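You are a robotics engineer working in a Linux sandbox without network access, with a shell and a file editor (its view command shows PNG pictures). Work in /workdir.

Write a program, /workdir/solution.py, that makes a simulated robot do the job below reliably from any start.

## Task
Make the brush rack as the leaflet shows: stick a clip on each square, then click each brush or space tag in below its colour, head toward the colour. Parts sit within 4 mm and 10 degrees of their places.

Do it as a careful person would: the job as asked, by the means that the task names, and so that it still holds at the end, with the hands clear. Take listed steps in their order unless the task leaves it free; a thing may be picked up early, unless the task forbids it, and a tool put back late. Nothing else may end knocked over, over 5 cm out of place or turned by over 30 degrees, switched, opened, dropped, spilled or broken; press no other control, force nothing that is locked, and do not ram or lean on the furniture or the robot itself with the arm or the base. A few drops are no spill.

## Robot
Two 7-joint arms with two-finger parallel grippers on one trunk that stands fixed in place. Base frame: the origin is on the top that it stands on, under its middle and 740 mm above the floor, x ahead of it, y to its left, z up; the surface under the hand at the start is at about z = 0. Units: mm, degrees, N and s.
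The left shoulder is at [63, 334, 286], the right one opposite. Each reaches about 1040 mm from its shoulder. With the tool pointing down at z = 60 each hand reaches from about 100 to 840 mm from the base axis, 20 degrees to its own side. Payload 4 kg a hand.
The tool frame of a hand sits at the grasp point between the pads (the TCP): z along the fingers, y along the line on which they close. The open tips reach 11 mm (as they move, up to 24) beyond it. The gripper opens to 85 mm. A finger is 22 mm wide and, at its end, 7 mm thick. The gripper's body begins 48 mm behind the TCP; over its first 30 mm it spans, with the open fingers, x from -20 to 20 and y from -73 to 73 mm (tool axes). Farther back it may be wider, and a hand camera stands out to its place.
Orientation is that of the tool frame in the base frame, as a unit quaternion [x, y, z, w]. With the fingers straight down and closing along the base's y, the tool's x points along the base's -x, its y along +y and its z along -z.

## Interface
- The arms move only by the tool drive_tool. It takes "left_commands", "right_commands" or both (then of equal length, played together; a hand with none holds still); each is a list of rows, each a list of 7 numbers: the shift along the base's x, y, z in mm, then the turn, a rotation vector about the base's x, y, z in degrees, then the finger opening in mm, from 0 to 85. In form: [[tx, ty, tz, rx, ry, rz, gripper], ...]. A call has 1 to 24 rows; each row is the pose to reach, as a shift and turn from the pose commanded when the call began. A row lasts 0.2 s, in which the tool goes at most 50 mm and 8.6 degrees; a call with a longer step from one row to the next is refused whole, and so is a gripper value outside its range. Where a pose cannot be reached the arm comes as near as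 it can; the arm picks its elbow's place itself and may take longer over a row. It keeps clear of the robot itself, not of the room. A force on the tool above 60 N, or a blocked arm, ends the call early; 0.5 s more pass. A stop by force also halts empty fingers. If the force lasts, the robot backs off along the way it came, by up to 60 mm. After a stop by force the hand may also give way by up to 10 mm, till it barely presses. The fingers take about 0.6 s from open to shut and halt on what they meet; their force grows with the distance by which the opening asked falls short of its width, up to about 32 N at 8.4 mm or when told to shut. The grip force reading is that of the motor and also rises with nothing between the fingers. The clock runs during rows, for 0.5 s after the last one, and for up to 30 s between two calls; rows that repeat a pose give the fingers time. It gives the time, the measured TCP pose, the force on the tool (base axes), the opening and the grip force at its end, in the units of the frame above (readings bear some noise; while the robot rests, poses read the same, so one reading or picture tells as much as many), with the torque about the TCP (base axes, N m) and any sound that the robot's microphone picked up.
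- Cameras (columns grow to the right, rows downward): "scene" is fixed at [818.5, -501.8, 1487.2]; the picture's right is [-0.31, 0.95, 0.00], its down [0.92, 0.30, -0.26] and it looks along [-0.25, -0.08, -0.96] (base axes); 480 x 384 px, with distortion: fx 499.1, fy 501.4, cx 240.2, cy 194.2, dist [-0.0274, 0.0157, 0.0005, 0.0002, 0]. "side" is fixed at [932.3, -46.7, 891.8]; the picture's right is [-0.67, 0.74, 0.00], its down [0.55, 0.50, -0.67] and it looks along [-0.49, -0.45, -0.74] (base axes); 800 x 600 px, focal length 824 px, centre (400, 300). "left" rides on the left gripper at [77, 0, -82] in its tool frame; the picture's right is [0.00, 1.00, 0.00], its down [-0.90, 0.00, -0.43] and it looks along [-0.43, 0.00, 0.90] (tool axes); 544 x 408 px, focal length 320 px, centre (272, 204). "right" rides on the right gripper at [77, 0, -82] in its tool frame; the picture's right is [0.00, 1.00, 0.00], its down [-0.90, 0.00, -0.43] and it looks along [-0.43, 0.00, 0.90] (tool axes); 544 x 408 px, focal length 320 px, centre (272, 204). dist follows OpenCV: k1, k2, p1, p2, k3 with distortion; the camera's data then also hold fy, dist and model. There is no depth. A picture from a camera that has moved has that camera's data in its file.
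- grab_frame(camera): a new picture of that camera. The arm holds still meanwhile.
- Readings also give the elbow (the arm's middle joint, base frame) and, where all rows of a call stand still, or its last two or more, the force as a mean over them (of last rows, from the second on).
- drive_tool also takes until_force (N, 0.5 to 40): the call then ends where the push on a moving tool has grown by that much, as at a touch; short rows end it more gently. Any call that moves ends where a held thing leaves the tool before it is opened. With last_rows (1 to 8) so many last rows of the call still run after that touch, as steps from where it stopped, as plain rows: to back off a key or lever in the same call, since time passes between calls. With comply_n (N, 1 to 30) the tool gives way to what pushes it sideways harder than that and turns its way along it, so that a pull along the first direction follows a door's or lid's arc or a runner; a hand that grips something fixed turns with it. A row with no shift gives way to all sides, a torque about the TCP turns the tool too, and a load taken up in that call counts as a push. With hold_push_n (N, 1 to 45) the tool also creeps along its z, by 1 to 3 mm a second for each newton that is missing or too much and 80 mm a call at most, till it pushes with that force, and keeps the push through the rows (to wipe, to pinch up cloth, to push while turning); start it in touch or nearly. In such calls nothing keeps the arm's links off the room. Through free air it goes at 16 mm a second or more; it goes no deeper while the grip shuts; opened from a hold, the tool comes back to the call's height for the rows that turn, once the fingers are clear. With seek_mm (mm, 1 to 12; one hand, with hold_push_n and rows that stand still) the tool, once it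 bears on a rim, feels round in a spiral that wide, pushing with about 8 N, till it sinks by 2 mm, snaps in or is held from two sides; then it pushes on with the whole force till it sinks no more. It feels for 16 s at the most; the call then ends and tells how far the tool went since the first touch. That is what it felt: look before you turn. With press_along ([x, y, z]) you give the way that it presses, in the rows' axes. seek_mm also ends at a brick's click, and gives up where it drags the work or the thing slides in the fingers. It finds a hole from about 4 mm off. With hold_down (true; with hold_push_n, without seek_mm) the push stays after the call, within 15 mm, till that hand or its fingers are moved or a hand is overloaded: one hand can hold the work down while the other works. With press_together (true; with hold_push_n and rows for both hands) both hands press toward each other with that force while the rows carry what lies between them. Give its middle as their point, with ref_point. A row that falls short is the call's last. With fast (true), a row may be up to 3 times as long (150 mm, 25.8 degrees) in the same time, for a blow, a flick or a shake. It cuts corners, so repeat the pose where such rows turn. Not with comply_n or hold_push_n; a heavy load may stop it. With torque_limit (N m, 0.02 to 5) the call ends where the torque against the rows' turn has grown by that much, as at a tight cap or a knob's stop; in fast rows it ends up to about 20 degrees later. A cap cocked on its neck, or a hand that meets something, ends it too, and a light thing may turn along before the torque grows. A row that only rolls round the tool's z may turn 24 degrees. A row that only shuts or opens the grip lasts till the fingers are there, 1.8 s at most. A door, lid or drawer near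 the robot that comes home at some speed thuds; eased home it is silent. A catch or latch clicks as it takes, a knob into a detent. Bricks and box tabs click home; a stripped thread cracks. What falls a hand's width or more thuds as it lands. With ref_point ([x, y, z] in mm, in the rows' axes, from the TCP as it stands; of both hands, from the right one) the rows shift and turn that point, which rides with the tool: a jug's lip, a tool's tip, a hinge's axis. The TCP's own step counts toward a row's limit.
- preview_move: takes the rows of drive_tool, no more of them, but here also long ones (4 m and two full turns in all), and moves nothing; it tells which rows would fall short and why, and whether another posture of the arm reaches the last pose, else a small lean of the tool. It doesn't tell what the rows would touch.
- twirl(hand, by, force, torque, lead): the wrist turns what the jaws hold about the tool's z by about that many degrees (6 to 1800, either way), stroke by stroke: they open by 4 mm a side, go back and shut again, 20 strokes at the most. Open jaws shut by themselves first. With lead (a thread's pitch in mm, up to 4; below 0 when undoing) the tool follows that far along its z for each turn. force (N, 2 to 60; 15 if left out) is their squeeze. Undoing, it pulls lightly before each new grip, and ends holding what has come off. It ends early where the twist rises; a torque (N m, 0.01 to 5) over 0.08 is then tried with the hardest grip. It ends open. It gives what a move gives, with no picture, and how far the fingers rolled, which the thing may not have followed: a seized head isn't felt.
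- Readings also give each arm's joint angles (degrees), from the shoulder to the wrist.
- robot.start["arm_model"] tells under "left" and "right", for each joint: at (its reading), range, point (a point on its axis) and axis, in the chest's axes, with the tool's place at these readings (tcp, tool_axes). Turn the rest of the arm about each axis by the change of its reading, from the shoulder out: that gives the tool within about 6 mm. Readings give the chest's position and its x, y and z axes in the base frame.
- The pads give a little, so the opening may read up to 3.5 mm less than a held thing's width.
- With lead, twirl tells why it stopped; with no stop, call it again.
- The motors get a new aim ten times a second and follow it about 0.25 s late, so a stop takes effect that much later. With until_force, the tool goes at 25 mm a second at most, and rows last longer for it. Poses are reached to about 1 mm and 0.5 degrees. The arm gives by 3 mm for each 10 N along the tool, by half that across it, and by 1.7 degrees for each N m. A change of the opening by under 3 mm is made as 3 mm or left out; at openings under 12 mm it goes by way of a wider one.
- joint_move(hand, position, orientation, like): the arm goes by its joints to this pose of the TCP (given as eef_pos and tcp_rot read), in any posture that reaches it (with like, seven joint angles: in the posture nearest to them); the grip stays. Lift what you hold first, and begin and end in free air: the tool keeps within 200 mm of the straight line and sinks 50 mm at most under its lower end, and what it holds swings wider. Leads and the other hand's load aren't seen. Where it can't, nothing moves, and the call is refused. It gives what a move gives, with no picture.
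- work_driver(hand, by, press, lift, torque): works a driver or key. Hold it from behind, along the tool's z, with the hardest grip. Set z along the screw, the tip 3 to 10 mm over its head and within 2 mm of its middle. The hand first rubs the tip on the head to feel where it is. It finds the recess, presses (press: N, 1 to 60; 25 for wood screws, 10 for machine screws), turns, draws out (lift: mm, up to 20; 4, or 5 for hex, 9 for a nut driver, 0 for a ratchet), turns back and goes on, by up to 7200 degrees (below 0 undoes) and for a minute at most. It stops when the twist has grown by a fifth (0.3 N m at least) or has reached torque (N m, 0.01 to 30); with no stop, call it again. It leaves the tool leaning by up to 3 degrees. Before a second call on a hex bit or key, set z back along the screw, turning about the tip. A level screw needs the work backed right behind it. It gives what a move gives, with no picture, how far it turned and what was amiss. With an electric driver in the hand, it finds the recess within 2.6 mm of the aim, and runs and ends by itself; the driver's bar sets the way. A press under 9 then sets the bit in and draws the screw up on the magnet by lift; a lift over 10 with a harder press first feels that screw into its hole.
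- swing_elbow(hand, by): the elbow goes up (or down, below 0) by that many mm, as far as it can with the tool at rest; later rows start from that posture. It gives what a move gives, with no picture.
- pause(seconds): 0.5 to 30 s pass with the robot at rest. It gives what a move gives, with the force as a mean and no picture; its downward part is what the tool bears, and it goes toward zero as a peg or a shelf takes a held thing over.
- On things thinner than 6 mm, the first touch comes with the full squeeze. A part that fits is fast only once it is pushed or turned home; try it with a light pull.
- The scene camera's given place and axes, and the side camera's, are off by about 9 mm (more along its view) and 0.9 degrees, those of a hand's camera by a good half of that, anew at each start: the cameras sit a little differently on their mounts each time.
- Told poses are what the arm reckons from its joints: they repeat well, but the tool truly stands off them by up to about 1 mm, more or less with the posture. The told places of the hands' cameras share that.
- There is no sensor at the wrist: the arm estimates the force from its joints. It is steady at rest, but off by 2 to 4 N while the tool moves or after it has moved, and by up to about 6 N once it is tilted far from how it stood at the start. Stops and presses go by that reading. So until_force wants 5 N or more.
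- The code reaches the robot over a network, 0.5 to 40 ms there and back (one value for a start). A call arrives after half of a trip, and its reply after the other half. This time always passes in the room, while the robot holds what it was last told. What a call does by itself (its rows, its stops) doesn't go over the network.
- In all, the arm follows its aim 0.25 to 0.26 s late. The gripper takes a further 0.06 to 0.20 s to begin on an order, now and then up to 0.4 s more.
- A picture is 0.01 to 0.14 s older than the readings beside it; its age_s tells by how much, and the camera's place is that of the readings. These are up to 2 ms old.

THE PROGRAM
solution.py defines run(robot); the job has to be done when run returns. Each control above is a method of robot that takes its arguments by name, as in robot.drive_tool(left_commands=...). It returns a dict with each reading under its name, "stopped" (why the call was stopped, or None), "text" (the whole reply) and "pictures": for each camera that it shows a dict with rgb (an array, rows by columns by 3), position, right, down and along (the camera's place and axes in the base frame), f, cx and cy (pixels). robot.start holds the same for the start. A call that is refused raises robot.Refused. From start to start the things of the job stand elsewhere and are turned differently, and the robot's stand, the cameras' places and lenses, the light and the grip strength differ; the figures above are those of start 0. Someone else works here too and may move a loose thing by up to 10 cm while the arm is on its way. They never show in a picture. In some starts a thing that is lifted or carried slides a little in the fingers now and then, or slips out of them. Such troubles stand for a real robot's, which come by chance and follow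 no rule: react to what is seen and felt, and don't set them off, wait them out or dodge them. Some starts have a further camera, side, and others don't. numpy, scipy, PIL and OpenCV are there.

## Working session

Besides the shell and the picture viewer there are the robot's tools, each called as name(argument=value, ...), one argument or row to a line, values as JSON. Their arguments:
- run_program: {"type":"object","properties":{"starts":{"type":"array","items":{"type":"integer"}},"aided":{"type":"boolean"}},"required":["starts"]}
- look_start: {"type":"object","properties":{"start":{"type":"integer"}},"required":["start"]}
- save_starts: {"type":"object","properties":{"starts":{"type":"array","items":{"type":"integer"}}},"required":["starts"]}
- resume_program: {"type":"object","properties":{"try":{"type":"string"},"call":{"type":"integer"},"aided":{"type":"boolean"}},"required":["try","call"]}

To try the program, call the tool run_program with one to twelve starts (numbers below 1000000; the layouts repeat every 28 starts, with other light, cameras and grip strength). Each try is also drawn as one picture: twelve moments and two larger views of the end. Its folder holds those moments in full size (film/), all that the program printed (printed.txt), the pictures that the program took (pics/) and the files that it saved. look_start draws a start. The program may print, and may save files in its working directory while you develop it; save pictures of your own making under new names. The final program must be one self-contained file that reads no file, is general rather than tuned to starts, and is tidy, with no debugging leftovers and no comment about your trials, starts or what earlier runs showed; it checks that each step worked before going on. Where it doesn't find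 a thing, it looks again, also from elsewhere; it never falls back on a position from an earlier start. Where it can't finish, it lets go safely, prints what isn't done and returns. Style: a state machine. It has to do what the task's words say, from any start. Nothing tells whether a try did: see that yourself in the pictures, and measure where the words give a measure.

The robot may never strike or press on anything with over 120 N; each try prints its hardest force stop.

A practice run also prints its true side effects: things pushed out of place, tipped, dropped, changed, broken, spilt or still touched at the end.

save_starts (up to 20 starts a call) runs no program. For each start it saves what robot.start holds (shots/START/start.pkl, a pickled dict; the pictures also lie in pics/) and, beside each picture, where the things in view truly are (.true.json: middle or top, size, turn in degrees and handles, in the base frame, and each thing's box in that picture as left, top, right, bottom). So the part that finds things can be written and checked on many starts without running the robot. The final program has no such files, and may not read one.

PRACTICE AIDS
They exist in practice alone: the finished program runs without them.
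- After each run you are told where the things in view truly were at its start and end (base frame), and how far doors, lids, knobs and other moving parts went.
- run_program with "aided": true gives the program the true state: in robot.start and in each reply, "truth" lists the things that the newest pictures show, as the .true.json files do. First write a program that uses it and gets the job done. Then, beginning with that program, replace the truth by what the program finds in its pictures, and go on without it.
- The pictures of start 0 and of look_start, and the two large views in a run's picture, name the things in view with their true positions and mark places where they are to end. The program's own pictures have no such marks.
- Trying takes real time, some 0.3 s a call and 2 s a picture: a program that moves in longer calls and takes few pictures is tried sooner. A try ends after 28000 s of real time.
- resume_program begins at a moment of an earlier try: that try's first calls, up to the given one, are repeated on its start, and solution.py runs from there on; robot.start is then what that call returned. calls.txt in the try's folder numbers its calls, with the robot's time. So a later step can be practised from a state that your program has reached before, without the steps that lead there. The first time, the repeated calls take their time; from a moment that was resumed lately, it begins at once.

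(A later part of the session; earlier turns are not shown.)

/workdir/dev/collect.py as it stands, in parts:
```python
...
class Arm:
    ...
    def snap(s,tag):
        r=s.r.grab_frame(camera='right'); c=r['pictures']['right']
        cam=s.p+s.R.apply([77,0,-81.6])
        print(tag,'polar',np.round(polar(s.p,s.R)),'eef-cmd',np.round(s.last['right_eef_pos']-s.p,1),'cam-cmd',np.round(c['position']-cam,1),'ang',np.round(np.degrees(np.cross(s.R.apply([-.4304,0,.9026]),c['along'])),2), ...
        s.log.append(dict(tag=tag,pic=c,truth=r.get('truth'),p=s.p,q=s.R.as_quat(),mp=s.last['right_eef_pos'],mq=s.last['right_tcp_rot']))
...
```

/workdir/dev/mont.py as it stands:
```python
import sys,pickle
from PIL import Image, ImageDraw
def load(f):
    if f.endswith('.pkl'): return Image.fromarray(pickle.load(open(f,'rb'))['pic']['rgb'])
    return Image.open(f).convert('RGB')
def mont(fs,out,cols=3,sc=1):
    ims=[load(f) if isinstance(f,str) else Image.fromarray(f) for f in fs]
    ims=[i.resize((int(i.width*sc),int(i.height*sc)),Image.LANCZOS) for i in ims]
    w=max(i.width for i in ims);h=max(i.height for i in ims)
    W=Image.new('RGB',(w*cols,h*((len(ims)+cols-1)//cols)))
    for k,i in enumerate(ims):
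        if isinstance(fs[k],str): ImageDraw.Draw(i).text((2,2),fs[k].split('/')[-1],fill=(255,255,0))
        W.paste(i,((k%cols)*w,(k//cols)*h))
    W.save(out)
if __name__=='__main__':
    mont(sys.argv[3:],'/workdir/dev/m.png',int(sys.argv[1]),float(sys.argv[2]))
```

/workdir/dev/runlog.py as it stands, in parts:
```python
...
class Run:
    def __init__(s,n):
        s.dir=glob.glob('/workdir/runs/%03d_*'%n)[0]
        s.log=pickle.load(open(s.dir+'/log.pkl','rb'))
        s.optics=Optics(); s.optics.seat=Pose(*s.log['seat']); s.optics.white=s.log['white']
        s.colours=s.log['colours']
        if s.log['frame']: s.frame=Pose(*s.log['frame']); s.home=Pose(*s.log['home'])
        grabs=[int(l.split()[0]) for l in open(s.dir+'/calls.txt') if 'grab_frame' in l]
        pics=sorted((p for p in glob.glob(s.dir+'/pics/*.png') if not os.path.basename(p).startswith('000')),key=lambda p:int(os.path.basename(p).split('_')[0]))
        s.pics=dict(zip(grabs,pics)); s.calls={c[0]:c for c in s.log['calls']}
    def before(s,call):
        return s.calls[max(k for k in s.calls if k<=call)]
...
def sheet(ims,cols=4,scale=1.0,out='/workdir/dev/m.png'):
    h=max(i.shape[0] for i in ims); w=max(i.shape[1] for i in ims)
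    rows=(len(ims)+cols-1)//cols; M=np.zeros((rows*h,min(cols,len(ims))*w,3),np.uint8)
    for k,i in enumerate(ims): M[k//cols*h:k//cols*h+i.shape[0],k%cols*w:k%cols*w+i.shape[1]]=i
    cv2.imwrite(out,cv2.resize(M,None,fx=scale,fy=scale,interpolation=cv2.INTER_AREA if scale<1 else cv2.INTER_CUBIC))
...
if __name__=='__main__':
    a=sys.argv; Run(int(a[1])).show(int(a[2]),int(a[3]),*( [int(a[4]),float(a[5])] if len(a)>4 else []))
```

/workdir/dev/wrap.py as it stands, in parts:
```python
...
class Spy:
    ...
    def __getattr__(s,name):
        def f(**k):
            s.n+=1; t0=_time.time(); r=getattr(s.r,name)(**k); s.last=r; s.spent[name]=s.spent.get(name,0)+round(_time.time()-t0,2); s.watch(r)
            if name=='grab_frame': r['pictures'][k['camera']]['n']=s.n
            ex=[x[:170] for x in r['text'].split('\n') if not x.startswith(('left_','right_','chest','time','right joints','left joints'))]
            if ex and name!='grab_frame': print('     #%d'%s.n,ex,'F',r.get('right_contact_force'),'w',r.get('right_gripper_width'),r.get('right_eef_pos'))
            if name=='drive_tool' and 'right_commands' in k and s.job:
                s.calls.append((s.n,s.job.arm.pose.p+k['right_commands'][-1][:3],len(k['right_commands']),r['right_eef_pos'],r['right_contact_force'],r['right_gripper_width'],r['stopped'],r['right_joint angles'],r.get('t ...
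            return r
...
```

```bash
cd /workdir; cat > dev/digest.sh <<'E'
for d in "$@"; do echo "=== $d"; grep -vE '^#[0-9]+ t|verify \[|^     lead |^     hold|heard: snap.\] F|^BEFORE|^     leads|^ *$' $d/printed.txt | cut -c1-${W:-210}; done
E
sh dev/digest.sh runs/029_*
```

```text
=== runs/029_start13
     #246 ["stopped in row 14 (right hand): the force on the tool changed by as much as was asked; the commanded pose now lies on the row's line, as far along as the tool got"] F [-0.1, -0.7, 2.3] w 9.9 [310.1,
     #273 ["stopped in row 14 (right hand): the force on the tool changed by as much as was asked; the commanded pose now lies on the row's line, as far along as the tool got"] F [0.6, 0.4, 2.7] w 9.9 [310.9, -
grasp, the brush or tag of square 1: the part isn't where it was
     #659 ["stopped in row 13 (right hand): the force on the tool changed by as much as was asked; the commanded pose now lies on the row's line, as far along as the tool got"] F [0.6, -2.2, 3.4] w 51.2 [467.6,
grasp, the brush or tag of square 5: the fingers met something on their way down
     #669 ["stopped in row 13 (right hand): the force on the tool changed by as much as was asked; the commanded pose now lies on the row's line, as far along as the tool got"] F [-1.4, -0.9, 4.1] w 51.2 [468.8
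grasp, the brush or tag of square 5: the fingers met something on their way down
     #722 verify FAILED space tag at [ 324.8 -629.1] head 3 tilt 7 z 19.1 s 1.00
fasten, the brush or tag of square 5: the part moved under the press
fasten, the brush or tag of square 5: the part didn't click in
fasten, the brush or tag of square 5: the part didn't click in
fasten, the brush or tag of square 5: the part didn't click in
fasten, the brush or tag of square 5: the part didn't click in
fasten, the brush or tag of square 5: the part didn't click in
fasten, the brush or tag of square 5: the part didn't click in
fasten, the brush or tag of square 5: the part didn't click in
fasten, the brush or tag of square 5: the part didn't click in
fasten, the brush or tag of square 5: the part didn't click in
fasten, the brush or tag of square 5: the part didn't click in
fasten, the brush or tag of square 5: the part didn't click in
Not done: the brush or tag of square 5
SUMMARY calls 1161 sim 1590 s real 1836 s mishaps 15 fitted 15
SPENT {'drive_tool': 1615, 'grab_frame': 136}
AUDIT before n=15 bad=[]
AUDIT after n=15 bad=[]
=== runs/029_start21
     #150 ["stopped in row 16 (right hand): the force on the tool changed by as much as was asked; the commanded pose now lies on the row's line, as far along as the tool got"] F [0.6, -0.6, 0.7] w 10.0 [480.4,
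     #271 ["stopped in row 14 (right hand): the force on the tool changed by as much as was asked; the commanded pose now lies on the row's line, as far along as the tool got"] F [-0.6, 1.5, -0.3] w 10.0 [306.7
     #599 ['the right upper arm leant on something, up to 61 N', 'hardest press of base, trunk or arm so far: 61 N', 'stops so far: 1', 'stopped in row 19 (right hand): the arm was blocked (upper arm on somethi
grasp, the brush or tag of square 5: the fingers met something on their way down
     #600 ['the right upper arm leant on something, up to 52 N', 'hardest press of base, trunk or arm so far: 61 N', 'stops so far: 1'] F [0.0, -0.5, -3.1] w 33.6 [331.4, -1088.0, 89.9]
     #601 ['the right upper arm leant on something, up to 19 N', 'hardest press of base, trunk or arm so far: 61 N', 'stops so far: 1'] F [-1.2, -0.9, 0.4] w 85.2 [327.9, -1073.9, 237.7]
     #603 ['hardest press of base, trunk or arm so far: 61 N', 'stops so far: 1'] F [-0.9, -0.4, 0.5] w 85.2 [396.3, -1055.8, 109.2]
     #604 ['hardest press of base, trunk or arm so far: 61 N', 'stops so far: 1'] F [-0.7, 1.2, 0.0] w 85.2 [398.9, -1052.5, 105.2]
     #605 ['hardest press of base, trunk or arm so far: 61 N', 'stops so far: 1'] F [0.8, 1.5, 0.1] w 85.2 [397.4, -1054.3, 106.7]
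     #607 ['hardest press of base, trunk or arm so far: 61 N', 'stops so far: 1'] F [0.8, 1.1, 0.4] w 85.2 [332.5, -1081.0, 106.7]
     #609 ['hardest press of base, trunk or arm so far: 61 N', 'stops so far: 1'] F [-0.3, 0.8, -0.3] w 33.1 [303.1, -1073.9, 90.2]
     #611 ['the right upper arm leant on something, up to 44 N', 'hardest press of base, trunk or arm so far: 61 N', 'stops so far: 1'] F [-1.1, 0.8, -0.5] w 33.1 [335.1, -1083.3, 36.7]
     #612 ['the right upper arm leant on something, up to 53 N', 'hardest press of base, trunk or arm so far: 61 N', 'stops so far: 1'] F [-3.4, -0.2, 1.4] w 16.1 [336.0, -1084.5, 39.5]
     #613 ['the right upper arm leant on something, up to 50 N', 'hardest press of base, trunk or arm so far: 61 N', 'stops so far: 1'] F [-0.9, 0.3, -2.9] w 16.1 [336.9, -1081.3, 103.8]
     #614 ['the right upper arm leant on something, up to 6 N', 'hardest press of base, trunk or arm so far: 61 N', 'stops so far: 1'] F [1.5, 2.1, -1.9] w 16.1 [291.2, -910.2, 90.3]
     #615 ['hardest press of base, trunk or arm so far: 61 N', 'stops so far: 1'] F [0.7, 2.5, 0.8] w 16.1 [291.6, -911.0, 39.8]
     #616 ['hardest press of base, trunk or arm so far: 61 N', 'stops so far: 1'] F [0.3, -0.4, -0.5] w 25.9 [291.6, -910.9, 38.6]
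     #617 ['hardest press of base, trunk or arm so far: 61 N', 'stops so far: 1'] F [-0.8, 1.0, -3.4] w 25.9 [292.4, -911.1, 85.1]
     #618 ['hardest press of base, trunk or arm so far: 61 N', 'stops so far: 1'] F [-1.6, -0.2, 0.8] w 85.2 [369.6, -906.6, 111.2]
     #620 ['hardest press of base, trunk or arm so far: 61 N', 'stops so far: 1'] F [-1.1, 0.2, -1.7] w 85.2 [305.6, -935.0, 109.3]
     #621 ['hardest press of base, trunk or arm so far: 61 N', 'stops so far: 1'] F [0.6, 0.3, -0.7] w 85.2 [304.4, -937.1, 111.7]
     #623 ['hardest press of base, trunk or arm so far: 61 N', 'stops so far: 1'] F [-2.0, -0.5, -1.3] w 34.8 [350.8, -894.5, 83.7]
     #625 ['hardest press of base, trunk or arm so far: 61 N', 'stops so far: 1'] F [1.9, 0.5, 1.2] w 34.8 [351.0, -894.8, 33.9]
     #626 ['hardest press of base, trunk or arm so far: 61 N', 'stops so far: 1'] F [1.9, 0.3, 1.2] w 22.1 [351.0, -894.9, 33.9]
     #627 ['hardest press of base, trunk or arm so far: 61 N', 'stops so far: 1'] F [0.2, 1.4, -2.6] w 22.1 [351.3, -894.1, 87.2]
     #628 ['hardest press of base, trunk or arm so far: 61 N', 'stops so far: 1'] F [1.8, -0.3, -1.6] w 22.1 [340.9, -630.5, 86.1]
     #630 ['hardest press of base, trunk or arm so far: 61 N', 'stops so far: 1'] F [0.7, 1.3, 1.1] w 22.1 [342.2, -632.0, 45.4]
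     #631 ['hardest press of base, trunk or arm so far: 61 N', 'stops so far: 1'] F [0.8, 1.2, 1.2] w 31.9 [342.2, -632.0, 45.4]
     #632 ['hardest press of base, trunk or arm so far: 61 N', 'stops so far: 1'] F [-0.3, -0.8, -2.4] w 31.9 [342.5, -631.3, 84.5]
     #633 ['hardest press of base, trunk or arm so far: 61 N', 'stops so far: 1'] F [0.7, -0.4, -0.8] w 0.0 [315.8, -624.7, 97.0]
     #635 ['hardest press of base, trunk or arm so far: 61 N', 'stops so far: 1'] F [-1.8, 2.9, -2.1] w 0.0 [323.5, -631.9, 84.5]
     #636 ['hardest press of base, trunk or arm so far: 61 N', 'stops so far: 1'] F [-0.7, 0.3, -0.9] w 0.0 [323.2, -631.1, 56.4]
     #637 ['hardest press of base, trunk or arm so far: 61 N', 'stops so far: 1'] F [0.8, 1.6, -0.7] w 0.0 [322.9, -631.2, 55.3]
     #638 ['hardest press of base, trunk or arm so far: 61 N', 'stops so far: 1'] F [0.0, 0.8, -0.2] w 0.0 [322.7, -631.1, 53.1]
     #639 ['hardest press of base, trunk or arm so far: 61 N', 'stops so far: 1'] F [-0.2, 0.8, 0.7] w 0.0 [322.9, -631.3, 52.7]
     #640 ['hardest press of base, trunk or arm so far: 61 N', 'stops so far: 1'] F [-0.8, 1.4, 3.9] w 0.0 [322.8, -631.3, 52.6]
     #641 ['hardest press of base, trunk or arm so far: 61 N', 'stops so far: 1'] F [-1.0, 1.7, 6.0] w 0.0 [322.9, -631.2, 52.6]
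     #642 ['hardest press of base, trunk or arm so far: 61 N', 'stops so far: 1'] F [-2.2, 1.1, 10.1] w 0.0 [323.2, -631.3, 52.5]
     #643 ['hardest press of base, trunk or arm so far: 61 N', 'stops so far: 1'] F [-2.9, 1.7, 12.5] w 0.0 [323.4, -631.3, 52.5]
     #644 ['hardest press of base, trunk or arm so far: 61 N', 'stops so far: 1'] F [-3.8, 2.5, 17.0] w 0.0 [323.4, -631.4, 52.4]
     #645 ['heard: snap', 'hardest press of base, trunk or arm so far: 61 N', 'stops so far: 1'] F [-3.9, 3.1, 19.2] w 0.0 [323.1, -631.3, 51.4]
     #646 ['hardest press of base, trunk or arm so far: 61 N', 'stops so far: 1'] F [1.1, 0.0, -1.7] w 0.0 [322.9, -630.9, 85.0]
     #647 ['hardest press of base, trunk or arm so far: 61 N', 'stops so far: 1'] F [2.0, -0.4, 0.1] w 0.0 [308.2, -630.8, 85.0]
     #648 ['hardest press of base, trunk or arm so far: 61 N', 'stops so far: 1'] F [0.9, 0.6, 1.1] w 0.0 [308.1, -630.6, 57.4]
     #649 ['hardest press of base, trunk or arm so far: 61 N', 'stops so far: 1'] F [0.6, -1.5, 0.0] w 0.0 [308.2, -630.8, 56.3]
     #650 ['hardest press of base, trunk or arm so far: 61 N', 'stops so far: 1'] F [0.9, -0.5, -0.4] w 0.0 [308.4, -630.8, 54.9]
     #651 ['hardest press of base, trunk or arm so far: 61 N', 'stops so far: 1'] F [0.4, 0.1, 0.6] w 0.0 [308.6, -631.2, 54.3]
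     #652 ['hardest press of base, trunk or arm so far: 61 N', 'stops so far: 1'] F [-0.5, 0.8, 4.0] w 0.0 [308.3, -631.2, 54.2]
     #653 ['hardest press of base, trunk or arm so far: 61 N', 'stops so far: 1'] F [-1.1, 1.7, 8.6] w 0.0 [308.3, -631.2, 54.1]
     #654 ['hardest press of base, trunk or arm so far: 61 N', 'stops so far: 1'] F [-1.5, 2.1, 10.9] w 0.0 [308.3, -631.3, 54.1]
     #655 ['hardest press of base, trunk or arm so far: 61 N', 'stops so far: 1'] F [-2.3, 3.0, 15.5] w 0.0 [308.4, -631.3, 54.1]
     #656 ['hardest press of base, trunk or arm so far: 61 N', 'stops so far: 1'] F [1.0, -1.1, -3.1] w 0.0 [308.9, -631.1, 84.6]
     #657 ['hardest press of base, trunk or arm so far: 61 N', 'stops so far: 1'] F [-0.4, -0.2, -2.5] w 0.0 [316.1, -624.0, 97.1]
     #659 ['hardest press of base, trunk or arm so far: 61 N', 'stops so far: 1'] F [0.0, 1.5, 0.0] w 0.0 [318.3, -803.6, 97.5]
     #661 ['hardest press of base, trunk or arm so far: 61 N', 'stops so far: 1'] F [-0.4, -0.7, -0.7] w 0.0 [317.1, -759.6, 96.3]
     #663 ['hardest press of base, trunk or arm so far: 61 N', 'stops so far: 1'] F [0.6, -1.5, -2.3] w 0.0 [315.8, -714.2, 95.6]
     #665 ['hardest press of base, trunk or arm so far: 61 N', 'stops so far: 1'] F [1.2, -1.8, -1.8] w 0.0 [316.5, -669.3, 95.8]
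     #667 ['hardest press of base, trunk or arm so far: 61 N', 'stops so far: 1'] F [0.1, -0.8, -1.0] w 0.0 [315.4, -625.1, 96.4]
     #669 ['hardest press of base, trunk or arm so far: 61 N', 'stops so far: 1'] F [0.3, -1.4, -1.6] w 0.0 [315.6, -578.8, 96.8]
     #671 ['hardest press of base, trunk or arm so far: 61 N', 'stops so far: 1'] F [1.2, -3.6, -1.0] w 0.0 [314.4, -534.5, 96.2]
     #673 ['hardest press of base, trunk or arm so far: 61 N', 'stops so far: 1'] F [-0.4, -0.9, -0.1] w 0.0 [314.5, -489.2, 97.0]
     #675 ['hardest press of base, trunk or arm so far: 61 N', 'stops so far: 1'] F [-0.8, 2.3, -0.1] w 84.8 [428.2, -588.8, 250.0]
The rack is complete.
SUMMARY calls 675 sim 964 s real 1001 s mishaps 1 fitted 16
SPENT {'drive_tool': 890, 'grab_frame': 70}
     #676 ['hardest press of base, trunk or arm so far: 61 N', 'stops so far: 1'] F [0.5, -0.1, 0.8] w 84.8 [342.5, -614.3, 239.1]
     #679 ['hardest press of base, trunk or arm so far: 61 N', 'stops so far: 1'] F [0.9, 0.0, -0.8] w 84.8 [341.5, -614.0, 240.0]
AUDIT before n=15 bad=[('clip', 4, -20.7, -3.1, 24.0, -1.0, 0), ('tag', 4, -7.7, -3.4, 23.0, -2.0, 0)]
     #680 ['hardest press of base, trunk or arm so far: 61 N', 'stops so far: 1'] F [1.0, 1.3, 0.0] w 30.4 [218.6, -652.7, 83.0]
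     #681 ['hardest press of base, trunk or arm so far: 61 N', 'stops so far: 1'] F [0.1, 0.8, 0.8] w 30.4 [218.9, -652.5, 41.4]
     #682 ['hardest press of base, trunk or arm so far: 61 N', 'stops so far: 1'] F [2.7, 0.8, 1.4] w 16.8 [219.6, -652.5, 42.4]
     #683 ['hardest press of base, trunk or arm so far: 61 N', 'stops so far: 1'] F [-4.0, -3.7, 0.2] w 16.8 [355.4, -650.7, 220.3]
     #684 ['hardest press of base, trunk or arm so far: 61 N', 'stops so far: 1'] F [-4.0, -3.5, -0.1] w 16.8 [355.4, -650.6, 220.3]
     #685 ['hardest press of base, trunk or arm so far: 61 N', 'stops so far: 1'] F [1.3, 2.2, 3.2] w 16.8 [221.4, -651.1, 43.0]
     #686 ['hardest press of base, trunk or arm so far: 61 N', 'stops so far: 1'] F [1.7, 1.9, 3.7] w 16.8 [221.5, -651.2, 42.9]
     #687 ['hardest press of base, trunk or arm so far: 61 N', 'stops so far: 1'] F [-1.0, -0.7, 0.6] w 29.5 [221.5, -651.2, 42.9]
     #688 ['hardest press of base, trunk or arm so far: 61 N', 'stops so far: 1'] F [1.7, 0.7, -2.8] w 29.5 [220.3, -652.6, 82.2]
     #689 ['hardest press of base, trunk or arm so far: 61 N', 'stops so far: 1'] F [-0.3, -0.4, -2.3] w 85.2 [340.6, -615.3, 238.1]
     #692 ['hardest press of base, trunk or arm so far: 61 N', 'stops so far: 1'] F [-0.5, -0.6, -2.4] w 85.2 [340.6, -615.6, 237.6]
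AUDIT after n=15 bad=[('clip', 4, -22.0, -3.5, 24.0, 0.0, 0), ('clip', 7, -24.0, -2.5, 24.0, 1.0, 0), ('tag', 4, -9.0, -3.5, 23.0, -1.0, 0)]
=== runs/029_start24
     #39 SLID [-0.8 -0.3 -1. ] tilt 0 -> 5 w 10.4
     #189 ["stopped in row 14 (right hand): the force on the tool changed by as much as was asked; the commanded pose now lies on the row's line, as far along as the tool got"] F [-1.7, 0.1, 2.1] w 10.0 [309.5,
     #241 SLID [44.   2.1 42.1] tilt 0 -> 0 w 0.0
     #241 ['stopped in row 6 (right hand): the held thing left the tool; the commanded pose is now the measured one'] F [0.0, 0.7, -0.2] w 0.0 [311.5, -589.2, 88.6]
place, the clip of square 7: the part slipped out of the fingers
grasp, the clip of square 7: the part isn't where it was
grasp, the clip of square 8: the part isn't where it was
grasp, the clip of square 8: the fingers didn't close on the part as they should
grasp, the clip of square 8: the part isn't where it was
grasp, the clip of square 8: the part isn't where it was
grasp, the clip of square 8: the part isn't where it was
     #340 ["stopped in row 14 (right hand): the force on the tool changed by as much as was asked; the commanded pose now lies on the row's line, as far along as the tool got"] F [0.8, -1.0, 0.8] w 10.0 [308.4,
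     #415 SLID [44.6 -5.  26.9] tilt 173 -> 90 w 5.9
     #416 ["stopped in row 2 (right hand): the force on the tool changed by as much as was asked; the commanded pose now lies on the row's line, as far along as the tool got"] F [-1.7, 1.4, -0.4] w 5.9 [440.2, 
     #446 SLID [ 0.3 -0.1 -1.1] tilt 0 -> 5 w 19.2
     #497 SLID [-50.5  60.3  41.4] tilt 0 -> 90 w 0.0
     #497 ['stopped in row 13 (right hand): the held thing left the tool; the commanded pose is now the measured one'] F [1.3, -0.7, -1.8] w 0.0 [381.8, -735.2, 84.2]
place, the brush or tag of square 3: the part slipped out of the fingers
     #509 SLID [ 3.5 -0.3  1.3] tilt 92 -> 32 w 10.4
grasp, the brush or tag of square 3: the part isn't where it was
     #689 SLID [-24.3   7.7  49.6] tilt 3 -> 4 w 0.0
     #689 ['stopped in row 5 (right hand): the held thing left the tool; the commanded pose is now the measured one'] F [-4.0, 1.1, 1.5] w 0.0 [187.2, -1133.9, 86.6]
grasp, the brush or tag of square 6: the part slipped out of the fingers
     #878 SLID [ 50.7 -15.8  56.2] tilt 0 -> 0 w 0.0
     #878 ['stopped in row 12 (right hand): the held thing left the tool; the commanded pose is now the measured one'] F [-1.2, -0.5, 1.0] w 0.0 [498.7, -525.8, 86.0]
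set_aside, the brush or tag of square 5: the part slipped out of the fingers
The rack is complete.
SUMMARY calls 936 sim 1494 s real 1582 s mishaps 11 fitted 16
SPENT {'drive_tool': 1329, 'grab_frame': 119}
AUDIT before n=15 bad=[]
AUDIT after n=15 bad=[]
=== runs/029_start5
     #134 SLID [ 0.3  0.6 -0.9] tilt 4 -> 1 w 9.9
     #341 SLID [-2.   1.1 -0.2] tilt 0 -> 0 w 19.2
     #425 SLID [ 1.9 -0.8 -0.6] tilt 1 -> 2 w 22.8
     #440 SLID [-1.8 -1.4 -0.3] tilt 0 -> 1 w 19.2
     #526 ['right hand out of reach, approached as far as the arm can: row 1 (row 1: joint 7 at its end (1 is at the shoulder); short by 16.0 mm and 3.0 degrees)'] F [1.8, 0.4, -0.3] w 34.9 [433.6, -383.8, 97.0
     #527 ['right hand out of reach, approached as far as the arm can: row 2 (row 2: joint 6, 7 at its end (1 is at the shoulder); short by 19.0 mm and 4.0 degrees)'] F [2.1, 1.5, -1.9] w 34.9 [432.3, -381.5, 9
     #528 ['right hand out of reach, approached as far as the arm can: row 2 (row 2: joint 6, 7 at its end (1 is at the shoulder); short by 39.0 mm and 8.0 degrees)'] F [2.2, 1.5, -1.9] w 34.9 [432.3, -381.5, 9
     #529 ['right hand out of reach, approached as far as the arm can: row 2 (row 2: joint 6, 7 at its end (1 is at the shoulder); short by 39.0 mm and 8.0 degrees)'] F [2.2, 1.0, -1.2] w 34.9 [432.0, -380.5, 9
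set_aside, the brush or tag of square 8: the arm didn't get where it was sent
     #530 ['right hand out of reach, approached as far as the arm can: row 2 (row 2: joint 6, 7 at its end (1 is at the shoulder); short by 38.0 mm and 7.0 degrees)'] F [2.2, 0.9, -0.8] w 34.9 [431.6, -379.5, 9
     #531 ['right hand out of reach, approached as far as the arm can: row 2 (row 2: joint 6, 7 at its end (1 is at the shoulder); short by 36.0 mm and 7.0 degrees)'] F [2.7, -0.4, -1.4] w 34.9 [432.4, -378.5, 
     #532 ['right hand out of reach, approached as far as the arm can: row 2 (row 2: joint 6, 7 at its end (1 is at the shoulder); short by 36.0 mm and 7.0 degrees)'] F [2.3, -0.7, -0.7] w 34.9 [431.9, -377.4, 
     #533 ['right hand out of reach, approached as far as the arm can: row 2 (row 2: joint 6, 7 at its end (1 is at the shoulder); short by 35.0 mm and 7.0 degrees)'] F [2.4, -0.7, -0.6] w 34.9 [431.8, -376.4, 
set_aside, the brush or tag of square 8: the arm didn't get where it was sent
     #534 ['right hand out of reach, approached as far as the arm can: row 2 (row 2: joint 6, 7 at its end (1 is at the shoulder); short by 35.0 mm and 7.0 degrees)'] F [2.6, 0.2, -1.3] w 34.9 [431.5, -375.5, 9
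     #535 ['right hand out of reach, approached as far as the arm can: row 2 (row 2: joint 6, 7 at its end (1 is at the shoulder); short by 34.0 mm and 7.0 degrees)'] F [2.1, 0.5, -0.8] w 34.9 [431.9, -374.1, 9
     #537 ['the right upper arm leant on something, up to 23 N'] F [1.6, 0.6, -1.4] w 34.9 [406.2, -353.6, 40.5]
     #538 ['the right upper arm leant on something, up to 29 N'] F [1.5, 0.6, -0.4] w 45.2 [405.8, -353.1, 40.8]
     #539 ['the right upper arm leant on something, up to 29 N'] F [0.8, 0.7, -1.0] w 45.2 [405.7, -352.5, 81.5]
     #583 SLID [-2.2  0.9  0.7] tilt 0 -> 0 w 22.0
     #623 SLID [ 2.4  0.8 -0.7] tilt 0 -> 0 w 22.0
The rack is complete.
SUMMARY calls 666 sim 980 s real 1020 s mishaps 2 fitted 16
SPENT {'drive_tool': 913, 'grab_frame': 68}
AUDIT before n=15 bad=[]
AUDIT after n=15 bad=[]
```

```bash
cd /workdir/dev; sed -i "s/('left_','right_','chest','time','right joints','left joints')/('left_','right_','chest','time','right joints','left joints','hardest','stops so')/" wrap.py; sed -i "s/def __init__(s,n):/def __init__(s,n,st=''):/; s/'\/workdir\/runs\/%03d_\*'%n/'\/workdir\/runs\/%03d_start%s'%(n,st if st!='' else '*')/" runlog.py; sed -i "s/a=sys.argv; Run(int(a\[1\])).show(int(a\[2\]),int(a\[3\]),\*( \[int(a\[4\]),float(a\[5\])\] if len(a)>4 else \[\]))/a=sys.argv; Run(int(a[1]),a[2]).show(int(a[3]),int(a[4]),*([int(a[5]),float(a[6])] if len(a)>5 else []))/" runlog.py; cat > t1.py <<'E'
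from runlog import *
np.set_printoptions(precision=0)
for st,rng in ((21,list(range(3,590,25))+list(range(590,618))),(5,list(range(3,510,30))+list(range(515,545)))):
    R=Run(29,st); print(st)
    for k in rng:
        c=R.before(k)
        if c[0]==k or k<510: print(c[0],np.array(c[3]),np.array(c[7]))
import pickle
s=pickle.load(open('/workdir/shots/0/start.pkl','rb')); print(s['arm_model']['right'])
E
python t1.py; grep -n "#599\|#537" ../runs/029_start{21,5}/printed.txt | cut -c1-700
```

```text
21
3 [ 294. -610.  282.] [-43.  -7.   7. 124.   2.  37.  -1.]
28 [ 262. -311.  238.] [ -4. -21.  -5. 137.  -4.  50.   6.]
53 [ 310. -810.   54.] [-59.  47.   6.  86.  -6.  48. -22.]
78 [ 310. -765.   54.] [-55.  43.   8.  94.  -8.  43. -22.]
103 [ 309. -719.   58.] [-54.  39.   6. 102.  -6.  39. -27.]
127 [ 315. -669.   96.] [-47.  31.   9. 108.  -7.  41. -30.]
153 [ 492. -384.   90.] [ -4.  38. -16. 103.  36.  53. -45.]
178 [ 308. -631.   85.] [-55.  30.  -6. 115.   5.  35. -44.]
203 [ 308. -585.   54.] [-49.  31.  -4. 123.   5.  26. -49.]
228 [ 307. -539.   54.] [-42.  29.  -3. 128.   4.  23. -53.]
253 [ 499. -661.   36.] [-54.  58. -30.  74.  26.  62.   5.]
278 [ 306. -495.   56.] [-41.  27.  -8. 133.  11.  20. -67.]
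302 [ 481. -468.  112.] [-56.  42. -40. 100.   8.  50.   5.]
328 [ 310. -809.   54.] [-64.  47.  -3.  85.   3.  48. -29.]
353 [ 324. -720.   84.] [-56.  37.  -0.  99.   0.  44. -34.]
377 [ 335. -403.   83.] [-38.  24. -29. 133.  26.  28. -14.]
403 [ 308. -675.   54.] [-59.  37.  -7. 110.   7.  34. -41.]
427 [ 508. -394.  111.] [ -3.  38. -12.  98.  32.  57. -40.]
453 [ 307. -585.   58.] [-47.  31.  -1. 123.   1.  27. -44.]
477 [ 314. -534.   96.] [-45.  23.  -8. 126.   5.  31. -56.]
503 [  485. -1029.   108.] [-72.  75. -27.  22.   3.  66.  12.]
528 [ 354. -496.   84.] [-49.  28. -26. 124.  22.  32.   8.]
553 [ 473. -275.  111.] [ 12.  34. -14. 105.  33.  54. -44.]
578 [ 325. -765.   52.] [-60.  44.  -2.  93.   1.  43. -32.]
590 [ 309. -765.   85.] [-62.  40.  -2.  93.   2.  47. -31.]
591 [ 317. -760.   98.] [-60.  39.  -2.  92.   2.  49. -32.]
593 [  398. -1054.   107.] [-55.  71.   8.  27.  16.  68. -15.]
595 [  333. -1081.   108.] [-82.  72. -18.  27.  -7.  66.  13.]
597 [  303. -1073.    90.] [-89.  74. -28.  30.  -2.  66.  50.]
599 [  332. -1087.    46.] [-85.  80. -27.  23.  -2.  64.  50.]
600 [  331. -1088.    90.] [-85.  77. -27.  22.  -2.  68.  48.]
601 [  328. -1074.   238.] [-72.  62.  -7.  21.   7.  77.  -1.]
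603 [  396. -1056.   109.] [-55.  71.   6.  27.  19.  67. -17.]
604 [  399. -1052.   105.] [-55.  70.   6.  28.  19.  66. -17.]
605 [  397. -1054.   107.] [-55.  71.   6.  28.  19.  67. -17.]
607 [  332. -1081.   107.] [-83.  72. -20.  26.  -4.  67.  13.]
609 [  303. -1074.    90.] [ -84.   72.   -6.   30.  -25.   68. -124.]
611 [  335. -1083.    37.] [ -82.   79.   -6.   23.  -26.   66. -125.]
612 [  336. -1084.    40.] [ -82.   80.   -6.   22.  -26.   67. -125.]
613 [  337. -1081.   104.] [ -81.   76.   -5.   18.  -25.   74. -129.]
614 [ 291. -910.   90.] [-98.  57. -22.  75. -26.  50. -78.]
615 [ 292. -911.   40.] [-98.  62. -23.  76. -26.  46. -75.]
616 [ 292. -911.   39.] [-98.  62. -23.  76. -26.  46. -74.]
617 [ 292. -911.   85.] [-98.  57. -23.  75. -26.  50. -77.]
5
3 [ 294. -610.  281.] [ -9. -10.  36. 125.  12.  38. -12.]
32 [ 349. -364.   91.] [-40.  27. -18. 128. -18.  35.  37.]
62 [ 524. -888.   87.] [-54.  69.   0.  29. -10.  78.  71.]
93 [ 310. -762.   55.] [-43.  45.  28.  95. -27.  47.  -7.]
123 [ 316. -712.   96.] [-35.  38.  32. 102. -26.  48. -10.]
152 [ 317. -667.   96.] [-25.  36.  41. 109. -32.  47.  -6.]
183 [ 311. -627.   55.] [-24.  37.  37. 118. -36.  37.  -4.]
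212 [ 310. -580.   88.] [ -9.  33.  50. 123. -39.  42.  -4.]
243 [ 317. -532.   96.] [ -0.  29.  52. 127. -37.  40. -11.]
273 [ 310. -492.   57.] [ -2.  32.  42. 134. -45.  29.  -9.]
303 [ 359. -804.   86.] [-43.  48.  27.  79. -23.  58.  74.]
332 [ 284. -988.  113.] [-54.  73.  52.  25. -29.  92.  -0.]
363 [ 311. -717.   55.] [-28.  47.  47. 104. -44.  50.   6.]
393 [ 356. -670.   84.] [-28.  38.  31. 104. -26.  45.  73.]
423 [  501. -1012.    36.] [-34.  87.  71.  24. -35.  66. -67.]
453 [ 326. -582.   51.] [ -7.  43.  55. 122. -54.  44.   8.]
482 [ 401. -364.  111.] [  9.  32.  44. 120. -47.  59.  66.]
516 [  296. -1064.   116.] [-51.  75.  68.  29. -44.  77.   1.]
518 [  228. -1082.   116.] [-77.  72.  46.  29. -67.  82.  25.]
520 [  323. -1079.    85.] [-53.  74.  61.  38. -57.  66.  -2.]
522 [  322. -1097.    35.] [-57.  79.  60.  32. -57.  64.  -5.]
523 [  322. -1097.    36.] [-57.  79.  60.  32. -57.  64.  -5.]
524 [  323. -1097.    95.] [-58.  75.  60.  28. -54.  70.  -7.]
525 [ 440. -391.   98.] [-35.  42.  18. 138. -92.  63. 173.]
526 [ 434. -384.   97.] [ -7.  59.  63. 140. -90. 102. 175.]
527 [ 432. -382.   98.] [ -1.  70.  75. 140. -89. 117. 175.]
528 [ 432. -382.   98.] [ -1.  70.  75. 140. -89. 117. 175.]
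529 [ 432. -380.   98.] [ -1.  70.  75. 140. -89. 117. 175.]
530 [ 432. -380.   98.] [ -1.  70.  75. 140. -89. 117. 175.]
531 [ 432. -378.   98.] [ -1.  70.  75. 140. -89. 117. 175.]
532 [ 432. -377.   99.] [ -1.  70.  75. 140. -89. 117. 175.]
533 [ 432. -376.   99.] [ -1.  70.  75. 140. -88. 117. 176.]
534 [ 432. -376.   98.] [ -1.  70.  75. 140. -88. 117. 176.]
535 [ 432. -374.   98.] [ -0.  70.  75. 140. -88. 117. 176.]
536 [ 406. -353.   93.] [-92.  70. -63. 140. -80.  -3. 176.]
537 [ 406. -354.   40.] [-91.  80. -58. 138. -49.  -8. 155.]
538 [ 406. -353.   41.] [-92.  81. -58. 139. -48.  -8. 155.]
539 [ 406. -352.   82.] [-91.  72. -61. 140. -51.  -3. 151.]
540 [ 467. -355.  113.] [ 48.  44.  59. 108. -22.  50.  10.]
542 [ 457. -424.  112.] [ -3.  36.  37. 108. -45.  62.  56.]
544 [ 471. -411.   84.] [ 23.  41.  52. 111. -43.  50.   6.]
{'at': [-56.95, 25.8, 23.22, 85.32, -10.45, 71.02, -98.49], 'range': [[-175.0, 175.0], [-126.0, 126.0], [-175.0, 175.0], [2.0, 145.0], [-175.0, 175.0], [-117.0, 117.0], [-175.0, 175.0]], 'point': [[60.0, -330.0, -128.3], [55.5, -332.9, 0.0], [100.1, -413.2, 189.4], [156.2, -488.6, 377.8], [191.4, -682.3, 308.9], [206.4, -781.3, 274.4], [206.5, -781.3, 107.0]], 'axis': [[0.0, 0.0, 1.0], [0.8382, 0.5454, 0.0], [-0.2374, 0.3648, -0.9003], [0.9639, 0.2036, -0.1716], [-0.1396, 0.9353, 0.3253], [0.989, 0.1477, -0.0001], [0.0001, 0.0001, 1.0]], 'slides': [False, False, False, False, False, False, False], 'tcp': [206.5, -781.3, -35.1], 'tool_axes': [[-1.0, -0.0002, 0.0001], [-0.0002, 1.0, -0.0001], [-0.0001, -0.0001, -1.0]]}
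../runs/029_start21/printed.txt:169:     #599 ['the right upper arm leant on something, up to 61 N', 'hardest press of base, trunk or arm so far: 61 N', 'stops so far: 1', 'stopped in row 19 (right hand): the arm was blocked (upper arm on something outside); the commanded pose is now the measured one'] F [1.0, 1.2, -1.4] w 33.6 [332.5, -1087.3, 46.2]
../runs/029_start21/printed.txt:172:#599 t864 RECOVER (4, 4)
../runs/029_start5/printed.txt:174:     #537 ['the right upper arm leant on something, up to 23 N'] F [1.6, 0.6, -1.4] w 34.9 [406.2, -353.6, 40.5]
../runs/029_start5/printed.txt:194:     #599 ['heard: snap'] F [-2.5, 2.9, 15.4] w 0.0 [325.8, -763.4, 52.5]
```

View /workdir/runs/029_start21/film.png

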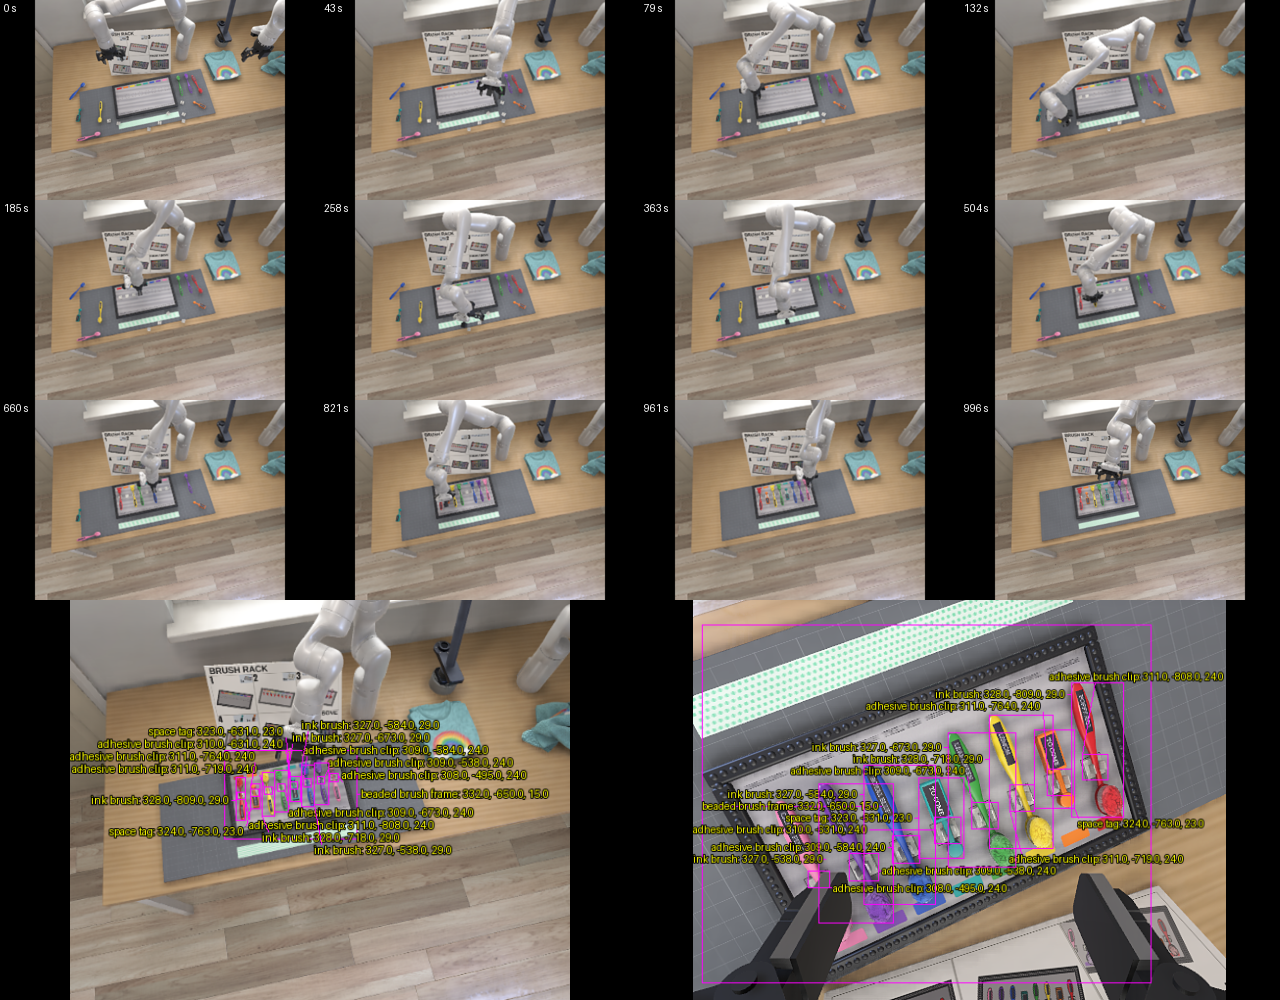

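```bash
cd /workdir/dev; cat > t1.py <<'E'
from runlog import *
np.set_printoptions(precision=0)
for n,st in ((28,0),(29,5),(29,13),(29,21),(29,24)):
    R=Run(n,st); J=np.array([c[7] for c in R.calls.values()])
    print(st,R.home.p,[(a,int(J[(J[:,0]>a)&(J[:,0]<=a+4),1].max(initial=0))) for a in range(-104,-56,4)], 'j3',J[:,2].min(),J[:,2].max(),'j7',J[:,6].min(),J[:,6].max())
E
python t1.py; ls ../shots/0/pics ../shots/4/pics; python - <<'E'
import cv2,numpy as np
a=cv2.imread('/workdir/shots/0/pics/000_scene.png'); b=cv2.imread('/workdir/shots/0/pics/000_side.png')
a=cv2.resize(a,None,fx=2,fy=2,interpolation=cv2.INTER_CUBIC); M=np.zeros((768,1760,3),np.uint8); M[:,:960]=a; M[:600,960:]=b; cv2.imwrite('m.png',M)
E
```

```text
0 [ 332. -650.   17.] [(-104, 0), (-100, 0), (-96, 0), (-92, 0), (-88, 72), (-84, 0), (-80, 75), (-76, 61), (-72, 72), (-68, 75), (-64, 70), (-60, 73)] j3 -48.8 94.2 j7 -136.7 116.2
5 [ 332. -648.   17.] [(-104, 0), (-100, 0), (-96, 0), (-92, 80), (-88, 0), (-84, 0), (-80, 71), (-76, 71), (-72, 55), (-68, 74), (-64, 70), (-60, 78)] j3 -63.0 87.9 j7 -144.0 176.5
13 [ 332. -651.   17.] [(-104, 0), (-100, 0), (-96, 0), (-92, 0), (-88, 0), (-84, 69), (-80, 73), (-76, 75), (-72, 74), (-68, 77), (-64, 74), (-60, 50)] j3 -61.3 55.2 j7 -135.6 121.3
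21 [ 330. -651.   17.] [(-104, 0), (-100, 61), (-96, 73), (-92, 73), (-88, 79), (-84, 79), (-80, 70), (-76, 74), (-72, 75), (-68, 72), (-64, 66), (-60, 71)] j3 -64.4 41.1 j7 -129.0 116.7
24 [ 332. -700.   17.] [(-104, 0), (-100, 30), (-96, 70), (-92, 71), (-88, 51), (-84, 65), (-80, 57), (-76, 75), (-72, 75), (-68, 80), (-64, 74), (-60, 61)] j3 -71.5 57.7 j7 -152.6 124.7
../shots/0/pics:
000_left.json
000_left.png
000_left.true.json
000_right.json
000_right.png
000_right.true.json
000_scene.json
000_scene.png
000_scene.true.json
000_side.json
000_side.png
000_side.true.json

../shots/4/pics:
000_left.json
000_left.png
000_left.true.json
000_right.json
000_right.png
000_right.true.json
000_scene.json
000_scene.png
000_scene.true.json
000_side.json
000_side.png
000_side.true.json
```

View /workdir/dev/m.png

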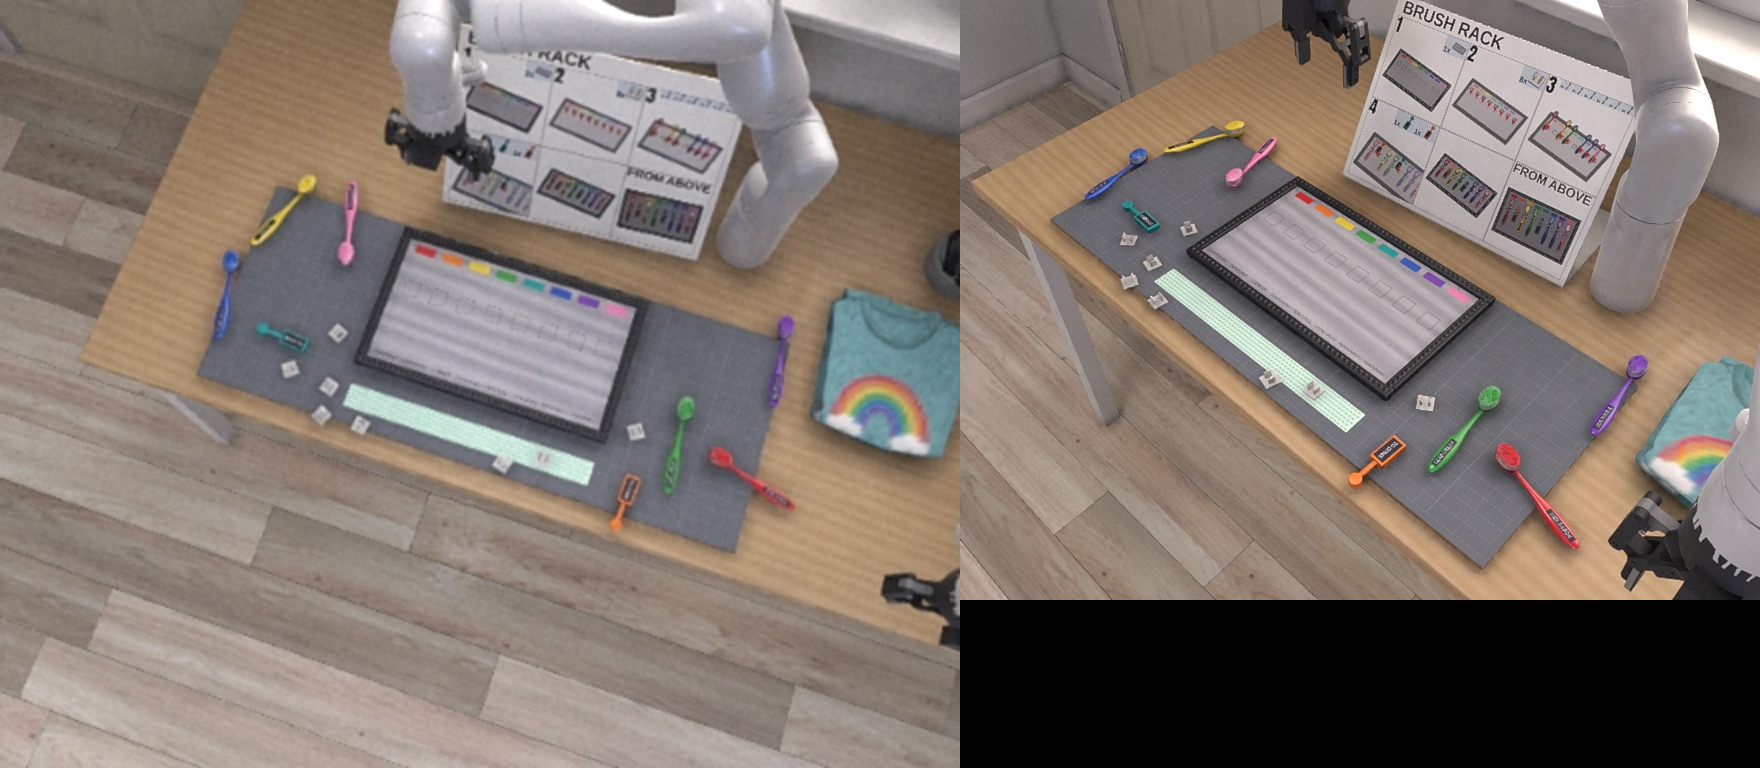

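```bash
cd /workdir/dev; python - <<'E'
import json,numpy as np,cv2,glob
np.set_printoptions(precision=0,suppress=True)
def ray(f,u,v):
    d=json.load(open(f)); r=np.array(d['along'])+np.array(d['right'])*(u-d['cx'])/d['f']+np.array(d['down'])*(v-d['cy'])/d['f']; return np.array(d['position']),r/np.linalg.norm(r)
S,C='/workdir/shots/0/pics/000_side.json','/workdir/shots/0/pics/000_scene.json'
g=lambda p,r,z=0:p+r*(z-p[2])/r[2]
print(g(*ray(S,382,178)),g(*ray(S,606,283)),g(*ray(C,221,101)),g(*ray(C,347,130)))
print('frame corners',g(*ray(S,337,177),22),g(*ray(S,535,297),22),g(*ray(C,203,114),22),g(*ray(C,324.5,150),22))
(p,a),(q,b)=ray(S,440,-3),ray(C,232,12); t=np.linalg.lstsq(np.array([a,-b]).T,q-p,rcond=None)[0]; print(p+a*t[0],q+b*t[1])
ims=[]
for s in range(28):
    f='/workdir/shots/%d/pics/000_scene'%s; d=json.load(open(f+'.json')); im=cv2.imread(f+'.png')
    G=np.dstack(np.meshgrid(np.arange(-1200,-100,4.),np.arange(-250,700,4.),0.))[...,[1,0,2]]-d['position']
    u=d['cx']+d['f']*(G@d['right'])/(G@d['along']); v=d['cy']+d['f']*(G@d['down'])/(G@d['along'])
    o=cv2.remap(im,u.astype('f4'),v.astype('f4'),1); cv2.putText(o,str(s),(2,230),0,0.6,(0,255,255),2); ims.append(o)
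import sys; from runlog import sheet; sheet(ims,7,1)
E
```

```text
[ 155. -798.    0.] [ 107. -387.    0.] [ 150. -784.    0.] [ 122. -368.    0.]
frame corners [ 222. -836.   22.] [ 219. -438.   22.] [ 220. -820.   22.] [ 219. -420.   22.]
[  18. -800.  269.] [   6. -789.  275.]
```

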